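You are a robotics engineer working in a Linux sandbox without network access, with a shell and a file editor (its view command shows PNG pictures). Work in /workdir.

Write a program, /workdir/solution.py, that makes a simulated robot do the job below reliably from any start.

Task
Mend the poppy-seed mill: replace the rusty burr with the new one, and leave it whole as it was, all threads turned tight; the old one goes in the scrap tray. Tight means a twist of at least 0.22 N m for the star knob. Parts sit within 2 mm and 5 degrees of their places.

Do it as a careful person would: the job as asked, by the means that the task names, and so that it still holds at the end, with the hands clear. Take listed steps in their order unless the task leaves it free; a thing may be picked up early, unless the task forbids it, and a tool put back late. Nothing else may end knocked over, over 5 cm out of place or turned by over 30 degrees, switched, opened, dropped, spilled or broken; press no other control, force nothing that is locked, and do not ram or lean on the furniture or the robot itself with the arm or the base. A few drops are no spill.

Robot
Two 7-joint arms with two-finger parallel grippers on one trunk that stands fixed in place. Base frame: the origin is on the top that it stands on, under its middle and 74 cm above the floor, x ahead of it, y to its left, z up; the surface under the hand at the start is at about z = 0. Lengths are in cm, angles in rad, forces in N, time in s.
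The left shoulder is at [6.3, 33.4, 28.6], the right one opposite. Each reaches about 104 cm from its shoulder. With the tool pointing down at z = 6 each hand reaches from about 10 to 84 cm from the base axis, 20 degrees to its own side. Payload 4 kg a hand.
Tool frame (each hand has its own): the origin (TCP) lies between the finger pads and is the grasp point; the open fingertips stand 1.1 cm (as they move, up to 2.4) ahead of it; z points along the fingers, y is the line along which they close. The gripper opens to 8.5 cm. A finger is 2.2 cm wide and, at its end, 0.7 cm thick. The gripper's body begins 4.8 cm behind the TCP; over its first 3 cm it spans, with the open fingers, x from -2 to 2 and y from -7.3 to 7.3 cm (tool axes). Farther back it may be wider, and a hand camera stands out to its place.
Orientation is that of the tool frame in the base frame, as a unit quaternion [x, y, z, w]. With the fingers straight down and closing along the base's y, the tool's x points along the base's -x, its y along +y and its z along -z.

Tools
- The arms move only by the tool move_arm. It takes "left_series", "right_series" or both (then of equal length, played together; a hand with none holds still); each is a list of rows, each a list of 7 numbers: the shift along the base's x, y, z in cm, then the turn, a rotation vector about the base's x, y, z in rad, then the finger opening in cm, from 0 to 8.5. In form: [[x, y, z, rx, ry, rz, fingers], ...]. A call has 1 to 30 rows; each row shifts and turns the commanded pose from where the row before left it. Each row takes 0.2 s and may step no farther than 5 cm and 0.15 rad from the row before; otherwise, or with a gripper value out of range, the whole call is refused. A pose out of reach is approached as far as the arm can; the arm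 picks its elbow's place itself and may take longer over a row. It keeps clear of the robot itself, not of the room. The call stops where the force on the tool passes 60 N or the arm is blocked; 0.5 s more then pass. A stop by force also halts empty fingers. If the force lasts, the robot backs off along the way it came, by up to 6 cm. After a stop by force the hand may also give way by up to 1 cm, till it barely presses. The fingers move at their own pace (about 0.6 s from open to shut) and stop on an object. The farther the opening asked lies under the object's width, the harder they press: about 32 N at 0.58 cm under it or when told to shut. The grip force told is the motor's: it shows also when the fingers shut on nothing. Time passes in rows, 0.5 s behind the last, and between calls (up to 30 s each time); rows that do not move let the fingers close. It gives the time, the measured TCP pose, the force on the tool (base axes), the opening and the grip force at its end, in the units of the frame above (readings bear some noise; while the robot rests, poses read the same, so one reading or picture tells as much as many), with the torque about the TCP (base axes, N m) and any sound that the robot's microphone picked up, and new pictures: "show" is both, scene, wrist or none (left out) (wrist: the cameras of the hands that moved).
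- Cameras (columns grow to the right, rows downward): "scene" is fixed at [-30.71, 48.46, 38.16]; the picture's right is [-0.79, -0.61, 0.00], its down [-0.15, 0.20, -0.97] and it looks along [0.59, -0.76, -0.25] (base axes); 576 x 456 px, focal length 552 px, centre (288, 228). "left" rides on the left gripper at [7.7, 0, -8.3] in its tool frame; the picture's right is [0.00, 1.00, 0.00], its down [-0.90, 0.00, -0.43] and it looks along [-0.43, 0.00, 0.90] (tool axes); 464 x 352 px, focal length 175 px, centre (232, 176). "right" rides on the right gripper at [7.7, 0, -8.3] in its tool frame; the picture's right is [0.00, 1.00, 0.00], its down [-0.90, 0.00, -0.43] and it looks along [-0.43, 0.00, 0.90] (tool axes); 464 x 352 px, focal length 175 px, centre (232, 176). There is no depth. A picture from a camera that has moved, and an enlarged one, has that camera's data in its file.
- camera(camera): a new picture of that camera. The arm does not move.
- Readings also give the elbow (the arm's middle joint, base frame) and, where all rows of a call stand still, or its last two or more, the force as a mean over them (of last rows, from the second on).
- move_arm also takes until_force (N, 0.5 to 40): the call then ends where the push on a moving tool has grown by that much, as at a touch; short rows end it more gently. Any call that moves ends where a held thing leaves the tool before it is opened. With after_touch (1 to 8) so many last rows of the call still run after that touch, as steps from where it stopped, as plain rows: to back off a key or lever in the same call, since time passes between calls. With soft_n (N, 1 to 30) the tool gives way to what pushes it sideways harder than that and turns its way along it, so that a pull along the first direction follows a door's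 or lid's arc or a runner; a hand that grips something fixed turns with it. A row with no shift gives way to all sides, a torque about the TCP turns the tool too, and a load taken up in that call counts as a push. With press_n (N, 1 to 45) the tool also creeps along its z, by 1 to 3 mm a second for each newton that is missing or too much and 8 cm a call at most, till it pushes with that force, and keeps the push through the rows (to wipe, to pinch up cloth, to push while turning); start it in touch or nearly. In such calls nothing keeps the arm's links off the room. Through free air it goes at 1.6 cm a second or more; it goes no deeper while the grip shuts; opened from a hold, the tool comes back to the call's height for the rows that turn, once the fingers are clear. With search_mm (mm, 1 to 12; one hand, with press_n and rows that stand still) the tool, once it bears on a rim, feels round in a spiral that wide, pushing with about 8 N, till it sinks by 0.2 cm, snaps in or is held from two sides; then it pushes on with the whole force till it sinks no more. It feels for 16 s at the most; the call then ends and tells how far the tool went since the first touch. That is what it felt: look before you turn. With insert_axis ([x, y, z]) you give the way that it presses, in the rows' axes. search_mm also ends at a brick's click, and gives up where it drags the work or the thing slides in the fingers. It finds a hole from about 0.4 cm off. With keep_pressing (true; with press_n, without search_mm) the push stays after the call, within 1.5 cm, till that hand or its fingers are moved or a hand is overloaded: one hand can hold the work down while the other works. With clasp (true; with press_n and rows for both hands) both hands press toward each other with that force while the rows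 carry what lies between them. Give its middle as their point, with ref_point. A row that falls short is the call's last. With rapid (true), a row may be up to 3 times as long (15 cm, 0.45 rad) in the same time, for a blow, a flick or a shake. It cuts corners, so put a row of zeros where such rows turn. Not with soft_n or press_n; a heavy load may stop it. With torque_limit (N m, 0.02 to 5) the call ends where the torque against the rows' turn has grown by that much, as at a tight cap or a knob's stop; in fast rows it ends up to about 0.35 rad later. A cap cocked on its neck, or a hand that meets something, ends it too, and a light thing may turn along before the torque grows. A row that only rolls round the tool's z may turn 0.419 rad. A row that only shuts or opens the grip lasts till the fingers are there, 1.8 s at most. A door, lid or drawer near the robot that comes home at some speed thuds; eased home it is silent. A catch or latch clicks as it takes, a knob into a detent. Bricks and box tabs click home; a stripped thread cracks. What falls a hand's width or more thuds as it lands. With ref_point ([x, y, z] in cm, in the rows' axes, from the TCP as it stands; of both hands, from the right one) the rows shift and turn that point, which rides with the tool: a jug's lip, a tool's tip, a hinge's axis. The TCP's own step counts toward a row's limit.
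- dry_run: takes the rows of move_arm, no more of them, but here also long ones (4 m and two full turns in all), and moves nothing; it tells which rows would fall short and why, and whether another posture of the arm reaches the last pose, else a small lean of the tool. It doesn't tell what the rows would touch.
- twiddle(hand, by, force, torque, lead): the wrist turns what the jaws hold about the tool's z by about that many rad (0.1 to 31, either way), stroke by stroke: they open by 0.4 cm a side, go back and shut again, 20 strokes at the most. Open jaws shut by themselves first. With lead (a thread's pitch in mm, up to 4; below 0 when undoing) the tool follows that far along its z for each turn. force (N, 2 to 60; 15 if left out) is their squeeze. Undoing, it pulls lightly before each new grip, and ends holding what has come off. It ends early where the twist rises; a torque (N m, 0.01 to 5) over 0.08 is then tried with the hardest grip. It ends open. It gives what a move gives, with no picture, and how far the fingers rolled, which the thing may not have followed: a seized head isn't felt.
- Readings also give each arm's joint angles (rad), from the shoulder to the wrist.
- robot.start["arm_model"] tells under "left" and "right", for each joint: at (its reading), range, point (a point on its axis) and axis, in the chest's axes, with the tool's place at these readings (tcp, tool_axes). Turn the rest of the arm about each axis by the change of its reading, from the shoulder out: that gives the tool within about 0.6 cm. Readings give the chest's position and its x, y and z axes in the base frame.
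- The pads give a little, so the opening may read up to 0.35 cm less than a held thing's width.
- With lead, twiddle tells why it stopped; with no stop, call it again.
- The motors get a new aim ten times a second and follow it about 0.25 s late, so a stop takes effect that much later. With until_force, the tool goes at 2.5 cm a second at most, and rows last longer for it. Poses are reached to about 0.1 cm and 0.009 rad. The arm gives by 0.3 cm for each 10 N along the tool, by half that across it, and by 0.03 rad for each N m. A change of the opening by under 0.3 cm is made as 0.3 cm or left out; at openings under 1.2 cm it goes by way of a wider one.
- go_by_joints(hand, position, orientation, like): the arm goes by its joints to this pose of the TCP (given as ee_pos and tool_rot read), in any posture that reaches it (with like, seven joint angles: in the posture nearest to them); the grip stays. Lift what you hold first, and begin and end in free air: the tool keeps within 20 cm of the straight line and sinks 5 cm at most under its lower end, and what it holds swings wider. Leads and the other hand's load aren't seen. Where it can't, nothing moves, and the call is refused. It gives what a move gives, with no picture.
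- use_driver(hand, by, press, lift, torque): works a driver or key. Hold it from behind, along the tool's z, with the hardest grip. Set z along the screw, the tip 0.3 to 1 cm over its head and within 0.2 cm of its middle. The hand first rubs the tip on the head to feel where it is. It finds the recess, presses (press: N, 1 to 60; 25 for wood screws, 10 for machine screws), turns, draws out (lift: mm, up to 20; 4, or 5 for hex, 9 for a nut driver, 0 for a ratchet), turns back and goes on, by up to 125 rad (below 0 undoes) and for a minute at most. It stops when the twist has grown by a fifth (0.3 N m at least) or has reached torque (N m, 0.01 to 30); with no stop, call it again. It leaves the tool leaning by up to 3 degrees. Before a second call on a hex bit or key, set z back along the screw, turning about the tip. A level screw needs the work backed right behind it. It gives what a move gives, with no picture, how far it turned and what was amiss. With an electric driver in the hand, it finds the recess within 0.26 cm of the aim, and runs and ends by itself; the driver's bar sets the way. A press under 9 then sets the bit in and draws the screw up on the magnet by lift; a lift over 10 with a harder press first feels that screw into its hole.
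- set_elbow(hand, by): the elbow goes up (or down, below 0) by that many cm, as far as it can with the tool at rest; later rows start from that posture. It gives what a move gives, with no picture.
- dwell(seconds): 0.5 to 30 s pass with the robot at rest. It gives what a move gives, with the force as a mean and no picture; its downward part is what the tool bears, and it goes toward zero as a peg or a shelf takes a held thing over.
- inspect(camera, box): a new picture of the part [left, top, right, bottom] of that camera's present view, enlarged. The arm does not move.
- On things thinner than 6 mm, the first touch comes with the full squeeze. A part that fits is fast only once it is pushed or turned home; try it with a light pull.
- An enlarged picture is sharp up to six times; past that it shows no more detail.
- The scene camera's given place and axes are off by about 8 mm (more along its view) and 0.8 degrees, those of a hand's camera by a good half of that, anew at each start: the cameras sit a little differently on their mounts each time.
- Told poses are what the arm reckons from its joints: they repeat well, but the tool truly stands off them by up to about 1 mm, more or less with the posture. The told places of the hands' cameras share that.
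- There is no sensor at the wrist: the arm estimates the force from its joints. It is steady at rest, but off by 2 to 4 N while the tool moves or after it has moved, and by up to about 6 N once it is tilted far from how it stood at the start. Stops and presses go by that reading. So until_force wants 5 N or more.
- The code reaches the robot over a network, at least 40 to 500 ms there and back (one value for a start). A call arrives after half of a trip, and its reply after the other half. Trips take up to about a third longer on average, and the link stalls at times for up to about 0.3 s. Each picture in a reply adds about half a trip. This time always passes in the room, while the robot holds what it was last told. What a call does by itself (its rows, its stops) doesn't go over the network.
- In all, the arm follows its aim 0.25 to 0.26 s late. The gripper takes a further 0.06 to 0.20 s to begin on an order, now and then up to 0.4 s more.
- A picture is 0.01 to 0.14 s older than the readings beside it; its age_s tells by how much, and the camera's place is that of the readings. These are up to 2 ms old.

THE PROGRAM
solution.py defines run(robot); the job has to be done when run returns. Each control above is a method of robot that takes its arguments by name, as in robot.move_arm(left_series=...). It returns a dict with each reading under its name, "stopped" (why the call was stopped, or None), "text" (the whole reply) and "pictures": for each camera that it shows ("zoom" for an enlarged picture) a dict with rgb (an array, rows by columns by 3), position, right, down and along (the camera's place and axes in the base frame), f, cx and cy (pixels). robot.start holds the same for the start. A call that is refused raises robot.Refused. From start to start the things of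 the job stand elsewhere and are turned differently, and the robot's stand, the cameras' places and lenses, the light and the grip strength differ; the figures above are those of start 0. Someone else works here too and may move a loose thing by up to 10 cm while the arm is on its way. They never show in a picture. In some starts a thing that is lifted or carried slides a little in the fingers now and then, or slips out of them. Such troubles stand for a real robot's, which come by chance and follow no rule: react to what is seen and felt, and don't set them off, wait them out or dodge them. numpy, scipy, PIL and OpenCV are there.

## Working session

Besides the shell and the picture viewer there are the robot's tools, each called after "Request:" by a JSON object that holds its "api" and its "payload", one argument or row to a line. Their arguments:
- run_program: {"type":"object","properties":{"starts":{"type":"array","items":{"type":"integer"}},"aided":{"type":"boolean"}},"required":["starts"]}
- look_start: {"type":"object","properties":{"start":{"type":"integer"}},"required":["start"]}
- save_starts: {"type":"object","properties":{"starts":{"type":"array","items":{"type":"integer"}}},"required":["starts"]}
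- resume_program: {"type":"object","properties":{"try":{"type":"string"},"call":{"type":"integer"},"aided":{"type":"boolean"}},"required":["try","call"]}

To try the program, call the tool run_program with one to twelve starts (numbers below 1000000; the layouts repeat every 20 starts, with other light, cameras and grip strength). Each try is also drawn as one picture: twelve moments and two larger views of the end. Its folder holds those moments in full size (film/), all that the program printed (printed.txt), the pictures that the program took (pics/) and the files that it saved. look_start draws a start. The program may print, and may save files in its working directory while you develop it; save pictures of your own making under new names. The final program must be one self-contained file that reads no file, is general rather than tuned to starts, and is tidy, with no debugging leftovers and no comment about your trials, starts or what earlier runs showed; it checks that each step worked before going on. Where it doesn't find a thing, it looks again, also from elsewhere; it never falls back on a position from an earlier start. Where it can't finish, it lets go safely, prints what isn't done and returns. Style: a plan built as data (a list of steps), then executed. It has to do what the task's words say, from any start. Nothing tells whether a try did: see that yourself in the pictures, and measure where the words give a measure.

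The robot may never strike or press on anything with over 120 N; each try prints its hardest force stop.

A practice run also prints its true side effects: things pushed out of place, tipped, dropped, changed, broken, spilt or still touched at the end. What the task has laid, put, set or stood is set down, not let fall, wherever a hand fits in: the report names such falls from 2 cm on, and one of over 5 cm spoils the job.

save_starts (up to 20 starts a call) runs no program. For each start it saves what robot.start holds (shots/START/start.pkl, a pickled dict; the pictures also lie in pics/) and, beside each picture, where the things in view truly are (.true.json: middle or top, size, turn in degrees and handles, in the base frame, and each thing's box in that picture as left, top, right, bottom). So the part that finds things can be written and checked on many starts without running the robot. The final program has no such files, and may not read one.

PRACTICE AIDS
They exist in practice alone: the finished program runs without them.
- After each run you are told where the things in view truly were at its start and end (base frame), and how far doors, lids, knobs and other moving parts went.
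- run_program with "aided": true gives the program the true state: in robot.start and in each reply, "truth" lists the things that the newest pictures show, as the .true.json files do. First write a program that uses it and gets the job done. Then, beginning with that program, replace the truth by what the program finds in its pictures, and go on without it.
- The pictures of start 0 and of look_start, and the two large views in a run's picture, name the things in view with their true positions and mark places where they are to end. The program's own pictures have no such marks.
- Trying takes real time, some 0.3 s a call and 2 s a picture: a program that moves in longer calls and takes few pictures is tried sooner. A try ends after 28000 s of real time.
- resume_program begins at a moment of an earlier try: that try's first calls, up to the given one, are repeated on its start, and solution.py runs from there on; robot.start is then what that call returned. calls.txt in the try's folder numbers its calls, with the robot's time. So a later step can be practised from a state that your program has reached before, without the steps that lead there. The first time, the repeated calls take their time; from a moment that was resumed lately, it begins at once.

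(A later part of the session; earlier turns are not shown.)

View /workdir/my/scenes0.png

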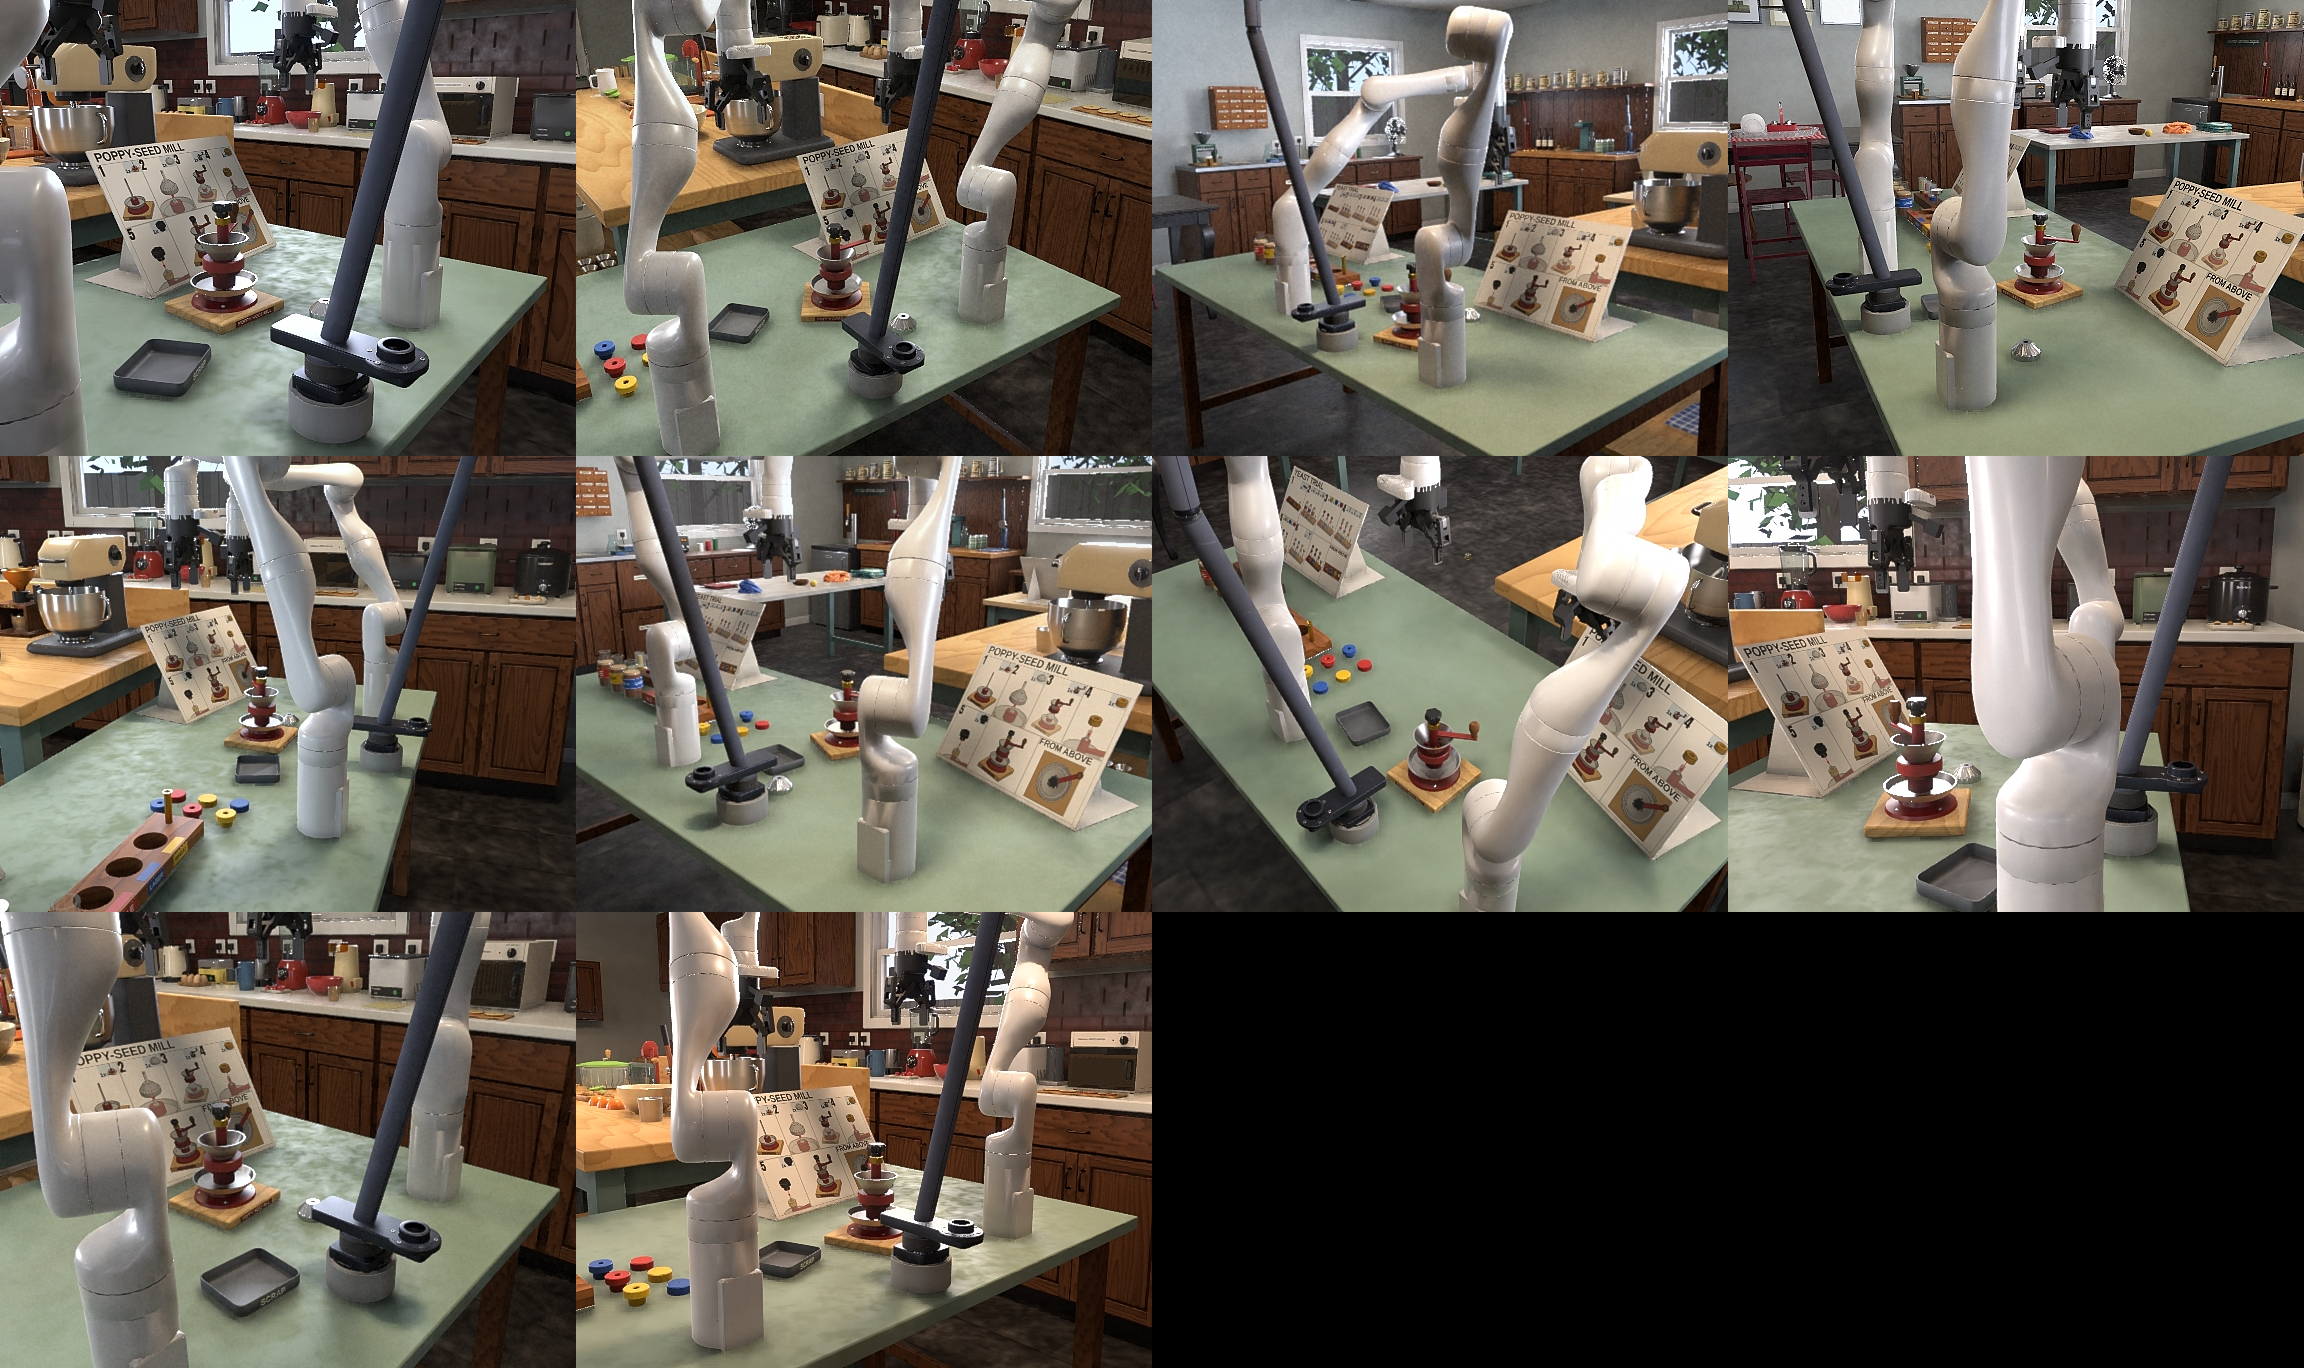

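View /workdir/my/scenes1.png

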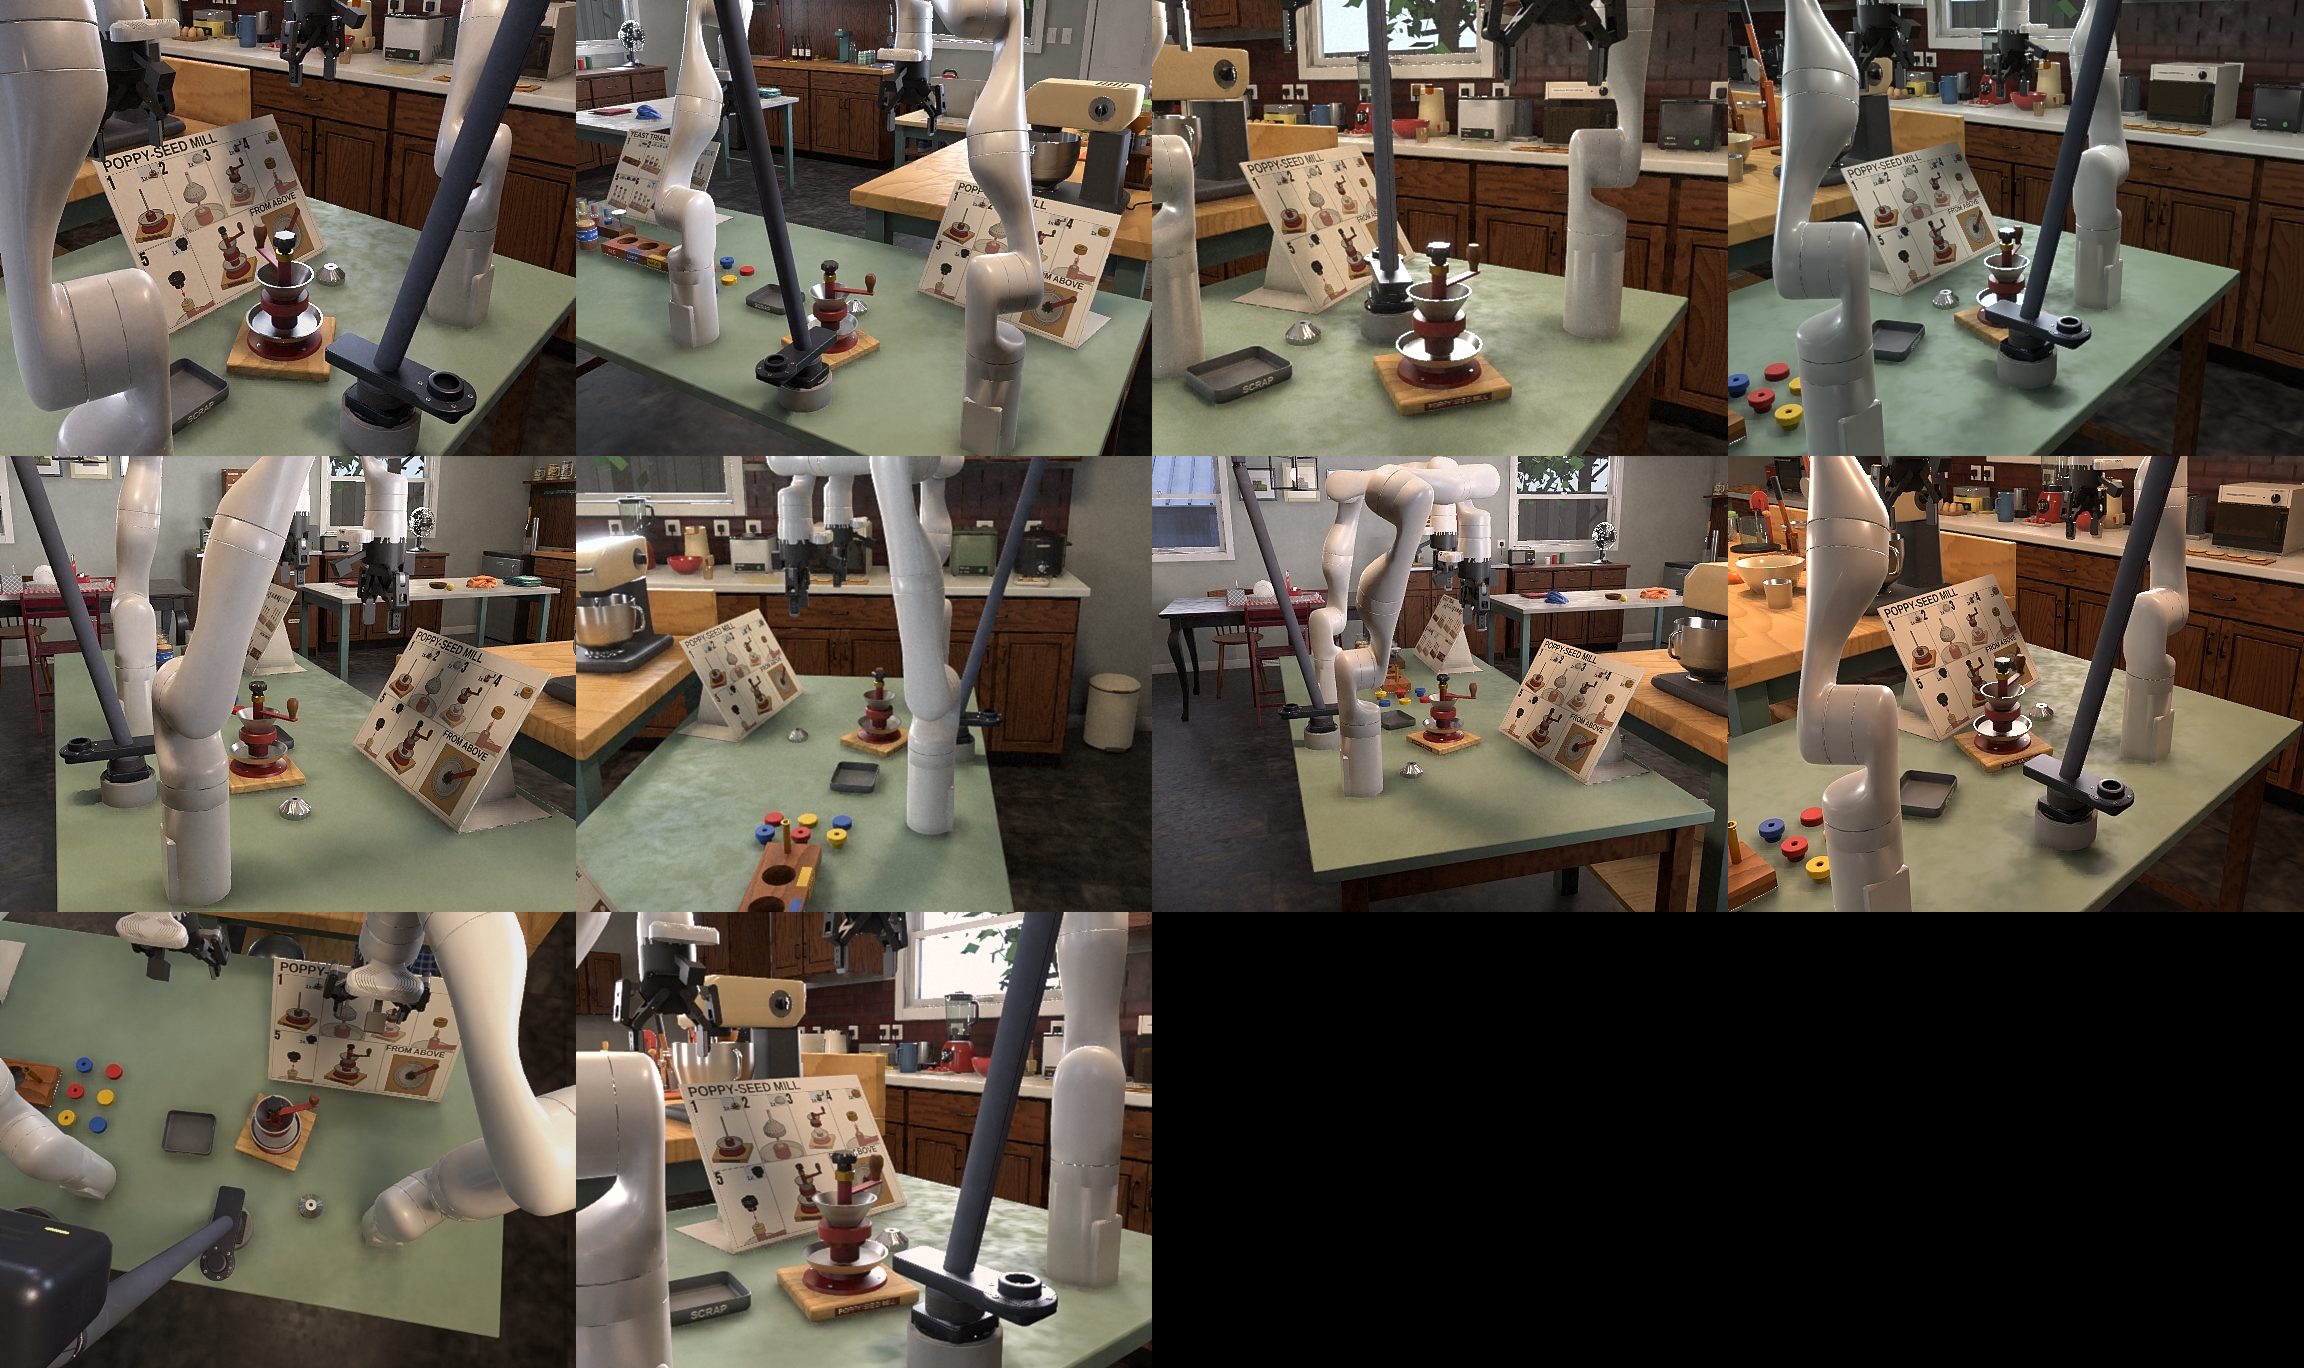

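```bash
cd /workdir; cat > solution.py <<'E'
import numpy as np
from scipy.spatial.transform import Rotation as Rot
def go(robot, st, hand, p, R, w, show=None):
    p0=np.array(st[hand+'_ee_pos']); R0=Rot.from_quat(st[hand+'_tool_rot'])
    d=np.array(p)-p0; r=(R*R0.inv()).as_rotvec()
    n=int(max(1,np.ceil(np.linalg.norm(d)/4.5),np.ceil(np.linalg.norm(r)/0.14)))
    rows=[list(d/n)+list(r/n)+[w]]*n
    st=robot.move_arm(**{hand+'_series':rows})
    print(st['text'])
    return st
def run(robot):
    st=robot.start
    print(st.get('truth'))
    robot.inspect(camera='scene',box=[80,130,280,300])
    robot.inspect(camera='scene',box=[170,190,290,340])
    D=Rot.from_quat([0,1,0,0])
    st=go(robot,st,'right',[38,-30,35],Rot.from_rotvec([0,-0.3,0])*D,8.5)
    r=robot.camera(camera='right'); print(r['text'], r.keys())
    st=go(robot,st,'left',[33,-3,30],D,8.5)
    st=go(robot,st,'right',[38,-45,38],D,8.5)
    st=go(robot,st,'left',[32.5,-15.8,26],D,8.5)
    r=robot.camera(camera='left')
    r=robot.inspect(camera='left',box=[152,60,312,220]); print(r['text']); print({k:v for k,v in r['pictures']['zoom'].items() if k!='rgb'}, r['pictures']['zoom']['rgb'].shape)
E
```

```text
(no output)
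```

Request:
{"api": "run_program", "payload": {
  "starts": [0],
  "aided": true
}}

```text
start 0: the program ran to its end; ended at 8 s after 9 calls; force stops 0; side effects: none; picture: runs/002_start0/film.png
truly, at the start (base frame, cm): poppy-seed mill base middle [32.5, -15.8, 8.9], turned -94.0 degrees; new burr middle [17.4, -24.9, 1.4], turned -127.0 degrees; hopper with crank middle [33.9, -18.0, 13.0], turned -59.0 degrees; brass collar middle [32.5, -15.8, 16.4], turned -94.0 degrees; star knob middle [32.5, -15.8, 18.2], turned -94.0 degrees; rusty burr middle [32.5, -15.8, 8.6], turned -94.0 degrees; scrap top [23.7, 5.1, 0.4], turned -65.0 degrees; leaflet middle [58.1, -31.1, 13.3], turned -84.0 degrees
truly, at the end (base frame, cm): poppy-seed mill base middle [32.5, -15.8, 8.9], turned -94.0 degrees; new burr middle [17.4, -24.9, 1.4], turned -127.0 degrees; hopper with crank middle [33.9, -18.0, 13.0], turned -59.0 degrees; brass collar middle [32.5, -15.8, 16.4], turned -94.0 degrees; star knob middle [32.5, -15.8, 18.2], turned -94.0 degrees; rusty burr middle [32.5, -15.8, 8.6], turned -94.0 degrees; scrap top [23.7, 5.1, 0.4], turned -65.0 degrees; scrap tray middle [23.7, 5.1, 1.1], turned -65.0 degrees; leaflet middle [58.1, -31.1, 13.3], turned -84.0 degrees
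06, 0.17]
left_gripper_width: 8.51
left_finger_force: 0.1
left_joint angles: [0.888, 0.351, -0.054, 1.449, 0.021, 1.342, 2.197]
left_elbow: [15.5, 22.08, 68.11]
right_ee_pos: [37.96, -29.99, 34.98]
right_tool_rot: [0.001, 0.989, -0.003, 0.149]
right_ft_force: [-3.5, 1.6, 0.5]
right_ft_torque: [-0.29, -0.47, -0.02]
right_gripper_width: 8.51
right_finger_force: 0.1
right_joint angles: [-0.59, -0.216, -0.548, 1.916, -0.131, 1.115, -3.065]
right_elbow: [-2.09, -28.33, 69.6]
left joints allow a turn about the tool's z of: [1.745, -6.283]
chest position: [0.01, -0.01, 28.58]
chest axes: [[1.0, 0.0, 0.0], [0.0, 1.0, 0.0], [0.0, 0.0, 1.0]]
clock: 6.1
left_ee_pos: [33.01, -3.04, 30.07]
left_tool_rot: [0.0, 1.0, 0.0, 0.0]
left_ft_force: [0.6, 0.8, -0.6]
left_ft_torque: [-0.14, 0.07, 0.18]
left_gripper_width: 8.51
left_finger_force: 0.1
left_joint angles: [0.887, 0.353, -0.054, 1.447, 0.019, 1.342, 2.199]
left_elbow: [15.62, 22.11, 68.1]
right_ee_pos: [37.95, -45.03, 38.13]
right_tool_rot: [-0.002, 1.0, 0.003, 0.003]
right_ft_force: [-1.4, 2.8, 1.1]
right_ft_torque: [-0.55, -0.05, -0.03]
right_gripper_width: 8.51
right_finger_force: 0.0
right_joint angles: [-0.688, 0.077, -0.347, 1.546, 0.019, 1.52, -2.798]
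right_elbow: [8.0, -35.38, 70.59]
right joints allow a turn about the tool's z of: [0.175, -5.934]
chest position: [0.01, -0.01, 28.58]
chest axes: [[1.0, 0.0, 0.0], [0.0, 1.0, 0.0], [0.0, 0.0, 1.0]]
clock: 8.1
left_ee_pos: [32.55, -15.76, 26.07]
left_tool_rot: [0.0, 1.0, 0.0, 0.0]
left_ft_force: [0.7, 0.0, 0.1]
left_ft_torque: [-0.05, 0.19, 0.05]
left_gripper_width: 8.51
left_finger_force: 0.0
left_joint angles: [1.051, 0.627, -0.037, 1.127, 0.023, 1.389, 2.056]
left_elbow: [18.72, 11.91, 62.7]
right_ee_pos: [37.98, -44.99, 38.06]
right_tool_rot: [-0.002, 1.0, 0.002, 0.002]
right_ft_force: [-1.3, 2.8, 1.2]
right_ft_torque: [-0.54, -0.05, -0.02]
right_gripper_width: 8.51
right_finger_force: 0.1
right_joint angles: [-0.684, 0.077, -0.349, 1.546, 0.023, 1.518, -2.803]
right_elbow: [8.0, -35.38, 70.59]
left joints allow a turn about the tool's z of: [1.222, -5.76]
chest position: [0.01, -0.01, 28.58]
chest axes: [[1.0, 0.0, 0.0], [0.0, 1.0, 0.0], [0.0, 0.0, 1.0]]
2.20 times; it has an f, cx and cy of its own
{'position': array([ 24.89, -15.74,  34.34]), 'right': array([3.e-04, 1.e+00, 4.e-04]), 'down': array([ 9.027e-01, -5.000e-04,  4.305e-01]), 'along': array([ 4.305e-01,  3.000e-04, -9.027e-01]), 'f': 384.9, 'cx': 232.0, 'cy': 255.2, 'age_s': 0.048} (352, 464, 3)
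```

```bash
cd /workdir; ls -R runs/002_start0; cat runs/002_start0/calls.txt; head -c 3000 runs/002_start0/printed.txt; cat > my/mont.py <<'E'
import sys
from PIL import Image
def mont(files,out,cols=3,scale=1):
    ims=[Image.open(f).convert('RGB') for f in files]
    w=max(i.width for i in ims);h=max(i.height for i in ims)
    w=int(w*scale);h=int(h*scale)
    rows=(len(ims)+cols-1)//cols
    W=Image.new('RGB',(w*cols,h*rows))
    for k,i in enumerate(ims):
        if scale!=1: i=i.resize((int(i.width*scale),int(i.height*scale)),Image.LANCZOS)
        W.paste(i,(w*(k%cols),h*(k//cols)))
    W.save(out)
if __name__=='__main__':
    mont(sys.argv[4:],sys.argv[1],int(sys.argv[2]),float(sys.argv[3]))
E
python3 my/mont.py my/a.png 3 1.2 $(ls runs/002_start0/pics/*.png | grep -v 000_)
```

```text
runs/002_start0:
calls.txt
film
film.png
pics
printed.txt
solution.py

runs/002_start0/film:
00_0s.png
01_0s.png
02_0s.png
03_6s.png
04_6s.png
05_6s.png
06_6s.png
07_6s.png
08_6s.png
09_8s.png
10_8s.png
11_8s.png

runs/002_start0/pics:
000_left.json
000_left.png
000_right.json
000_right.png
000_scene.json
000_scene.png
001_zoom.json
001_zoom.png
002_zoom.json
002_zoom.png
004_right.json
004_right.png
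009_left.json
009_left.png
010_zoom.json
010_zoom.png
1 0.1 s inspect
2 0.3 s inspect
3 2.9 s move_arm
4 3.0 s camera
5 4.7 s move_arm
6 6.1 s move_arm
7 8.1 s move_arm
8 8.2 s camera
9 8.4 s inspect
[{'name': 'poppy-seed mill base', 'centre': [32.5, -15.8, 8.9], 'size': [15.0, 15.0, 17.8], 'yaw': -94.0, 'tilt': 0, 'foot_top_z': [0.0, 17.8]}, {'name': 'new burr', 'centre': [17.4, -24.9, 1.4], 'size': [5.6, 5.5, 2.8], 'yaw': -127.0, 'tilt': 0, 'foot_top_z': [0.0, 2.8]}, {'name': 'hopper with crank', 'centre': [33.9, -18.0, 13.0], 'size': [13.8, 8.4, 9.6], 'yaw': -59.0, 'tilt': 0, 'foot_top_z': [8.2, 17.8]}, {'name': 'brass collar', 'centre': [32.5, -15.8, 16.4], 'size': [2.6, 2.5, 1.2], 'yaw': -94.0, 'tilt': 0, 'foot_top_z': [15.8, 17.0]}, {'name': 'star knob', 'centre': [32.5, -15.8, 18.2], 'size': [3.4, 3.4, 2.5], 'yaw': -94.0, 'tilt': 0, 'foot_top_z': [17.0, 19.5]}, {'name': 'rusty burr', 'centre': [32.5, -15.8, 8.6], 'size': [5.6, 5.5, 2.8], 'yaw': -94.0, 'tilt': 0, 'foot_top_z': [7.2, 10.0]}, {'name': 'scrap', 'top': [23.7, 5.1, 0.4], 'size': [10.9, 9.4], 'yaw': -65.0}, {'name': 'leaflet', 'centre': [58.1, -31.1, 13.3], 'size': [42.0, 19.3, 26.5], 'yaw': -84.0, 'tilt': 0, 'foot_top_z': [0.0, 26.5]}]
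clock: 2.9
left_ee_pos: [45.97, 0.18, 39.57]
left_tool_rot: [0.0, 1.0, 0.0, 0.0]
left_ft_force: [0.8, 0.4, 0.2]
left_ft_torque: [-0.09, 0.03, 0.02]
left_gripper_width: 8.51
left_finger_force: 0.0
left_joint angles: [0.698, 0.515, 0.026, 0.885, -0.012, 1.744, 2.464]
left_elbow: [22.29, 20.09, 65.2]
right_ee_pos: [37.95, -29.96, 34.96]
right_tool_rot: [0.001, 0.989, -0.004, 0.149]
right_ft_force: [-3.7, 1.7, 0.8]
right_ft_torque: [-0.3, -0.5, 0.0]
right_gripper_width: 8.51
right_finger_force: 0.1
right_joint angles: [-0.593, -0.216, -0.553, 1.916, -0.129, 1.114, -3.068]
right_elbow: [-2.09, -28.33, 69.6]
right joints allow a turn about the tool's z of: [0.0, -6.283]
chest position: [0.01, -0.01, 28.58]
chest axes: [[1.0, 0.0, 0.0], [0.0, 1.0, 0.0], [0.0, 0.0, 1.0]]
taken dict_keys(['stopped', 'text', 'taken', 'truth', 'pictures'])
clock: 4.7
left_ee_pos: [32.96, -3.04, 30.05]
left_tool_rot: [0.0, 1.0, 0.0, 0.001]
left_ft_force: [0.5, 1.0, -0.7]
left_ft_torque: [-0.15, 0.06, 0.17]
left_gripper_width: 8.51
left_finger_force: 0.1
left_joint angles: [0.888, 0.351, -0.054, 1.449, 0.021, 1.342, 2.197]
left_elbow: [15.5, 22.08, 68.11]
right_ee_pos: [37.96, -29.99, 34.98]
right_tool_rot: [0.001, 0.989, -0.003, 0.149]
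right_ft_force: [-3.5, 1.6, 0.5]
right_ft_torque: [-0.29, -0.47, -0.02]
right_gripper_width: 8.51
right_finger_force: 0.1
right_joint angles: [-0.59, -0.216, -0.548, 1.916, -0.131, 1.115, -3.065]
right_elbow: [-2.09, -28.33, 69.6]
left joints allow a turn about the tool's z of: [1.745, -6.283]
chest position: [0.01, -0.01, 28.58]
chest axes: [[1.0, 0.0, 0.0], [0.0, 1.0, 0.0], [0.0, 0.0, 1.0]]
clock: 6.1
left_ee_pos: [33.01, -3.04, 30.07]
left_tool_rot: [0.0, 1.0, 0.0, 0.0]
left_ft_force: [0.6, 0.8, -0.6]
left_ft_torque: [-0.14, 0.07, 0.18]
left_gripper_width: 8.51
left_finger_force: 0.1
left_joint angles: [0.887, 0.353, -0.054, 1.447, 0.019, 1.342, 2.199]
left_elbow: [15.62, 22.11, 68.1]
right_ee_pos: [37.95, -45.03, 38.13]
right_tool_rot: 
```

View /workdir/my/a.png

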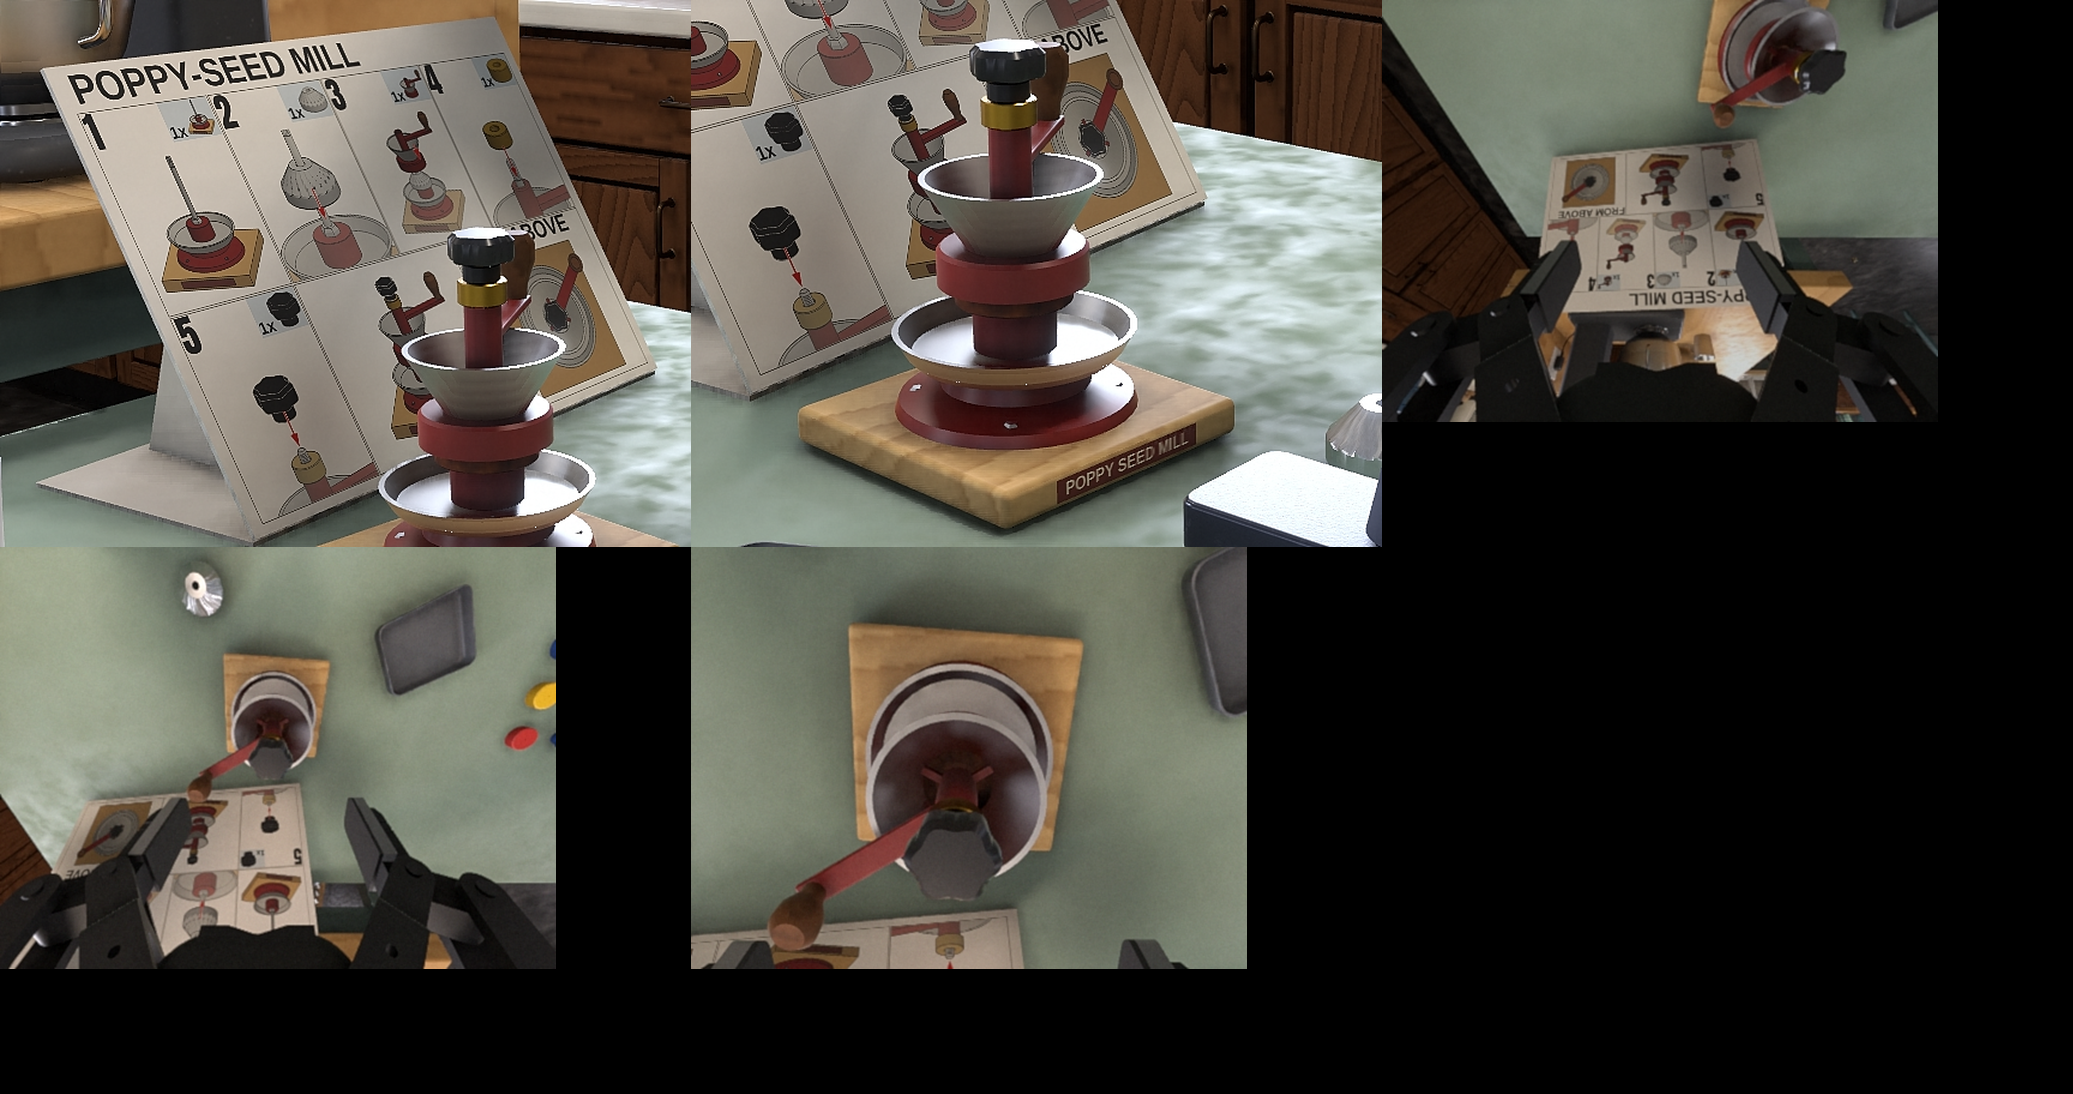

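```bash
cd /workdir; cat > solution.py <<'E'
import numpy as np
from scipy.spatial.transform import Rotation as Rot
def go(robot, st, hand, p, R, w, show=None):
    p0=np.array(st[hand+'_ee_pos']); R0=Rot.from_quat(st[hand+'_tool_rot'])
    d=np.array(p)-p0; r=(R*R0.inv()).as_rotvec()
    n=int(max(1,np.ceil(np.linalg.norm(d)/4.5),np.ceil(np.linalg.norm(r)/0.14)))
    rows=[list(d/n)+list(r/n)+[w]]*n
    st=robot.move_arm(**{hand+'_series':rows})
    print(st['stopped'],st[hand+'_ee_pos'],st[hand+'_joint angles'])
    return st
def proj(c,p):
    d=np.array(p)-c['position']; z=d@c['along']
    return c['cx']+c['f']*(d@c['right'])/z, c['cy']+c['f']*(d@c['down'])/z
def zoom(robot,cam,c,p,k):
    u,v=proj(c,p); H,W=c['rgb'].shape[:2]
    w,h=W/k/2,H/k/2
    return robot.inspect(camera=cam,box=[int(u-w),int(v-h),int(u+w),int(v+h)])
def run(robot):
    st=robot.start
    c=st['pictures']['scene']
    for b in ([85,150,181,226],[135,145,231,221],[175,140,271,216],[110,215,206,291]):
        robot.inspect(camera='scene',box=b)
    zoom(robot,'scene',c,[32.5,-15.8,15],6)
    zoom(robot,'scene',c,[32.5,-15.8,7],6)
    D=Rot.from_quat([0,1,0,0])
    st=go(robot,st,'right',[38,-31,33],Rot.from_rotvec([0,-0.6,0])*D,8.5)
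    c=robot.camera(camera='right')['pictures']['right']
    for u,v in ((150,80),(232,80),(310,80),(150,150),(232,150),(310,150)):
        robot.inspect(camera='right',box=[u-58,v-44,u+58,v+44])
    st=go(robot,st,'right',[22,-30,33],D,8.5)
    st=go(robot,st,'right',[21,-25,12],D,8.5)
    c=robot.camera(camera='right')['pictures']['right']
    zoom(robot,'right',c,[17.4,-24.9,1.4],6)
    st=go(robot,st,'right',[24,-25,8],D,8.5)
    c=robot.camera(camera='right')['pictures']['right']
    zoom(robot,'right',c,[17.4,-24.9,1.4],4)
E
```

```text
(no output)
```

Request:
{"api": "run_program", "payload": {
  "starts": [0],
  "aided": true
}}

```text
start 0: the program ran to its end; ended at 10 s after 21 calls; force stops 0; side effects: none; picture: runs/003_start0/film.png
truly, at the start (base frame, cm): poppy-seed mill base middle [32.5, -15.8, 8.9], turned -94.0 degrees; new burr middle [17.4, -24.9, 1.4], turned -127.0 degrees; hopper with crank middle [33.9, -18.0, 13.0], turned -59.0 degrees; brass collar middle [32.5, -15.8, 16.4], turned -94.0 degrees; star knob middle [32.5, -15.8, 18.2], turned -94.0 degrees; rusty burr middle [32.5, -15.8, 8.6], turned -94.0 degrees; scrap top [23.7, 5.1, 0.4], turned -65.0 degrees; leaflet middle [58.1, -31.1, 13.3], turned -84.0 degrees
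truly, at the end (base frame, cm): poppy-seed mill base middle [32.5, -15.8, 8.9], turned -94.0 degrees; new burr middle [17.4, -24.9, 1.4], turned -127.0 degrees; hopper with crank middle [33.9, -18.0, 13.0], turned -59.0 degrees; brass collar middle [32.5, -15.8, 16.4], turned -94.0 degrees; star knob middle [32.5, -15.8, 18.2], turned -94.0 degrees; rusty burr middle [32.5, -15.8, 8.6], turned -94.0 degrees; scrap top [23.7, 5.1, 0.4], turned -65.0 degrees; scrap tray middle [23.7, 5.1, 1.1], turned -65.0 degrees; leaflet middle [58.1, -31.1, 13.3], turned -84.0 degrees
None [37.94, -31.02, 32.96] [-0.225, -0.387, -0.211, 2.243, -0.124, 0.677, -3.067]
None [22.03, -30.05, 33.09] [-0.728, -0.445, -0.476, 2.044, -0.201, 1.497, -2.838]
None [21.06, -25.41, 13.96] [-1.37, -0.499, -1.272, 2.529, -0.634, 0.89, -2.567]
None [21.73, -25.28, 13.11] [-1.429, -0.291, -1.532, 2.531, -0.475, 0.688, -2.861]
```

```bash
cd /workdir; python3 my/mont.py my/a.png 3 1.1 $(ls runs/003_start0/pics/*.png | grep -v 000_ | head -6);  python3 my/mont.py my/b.png 4 1.1 $(ls runs/003_start0/pics/*.png | grep -v 000_ | tail -n +7)
```

```text
(no output)
```

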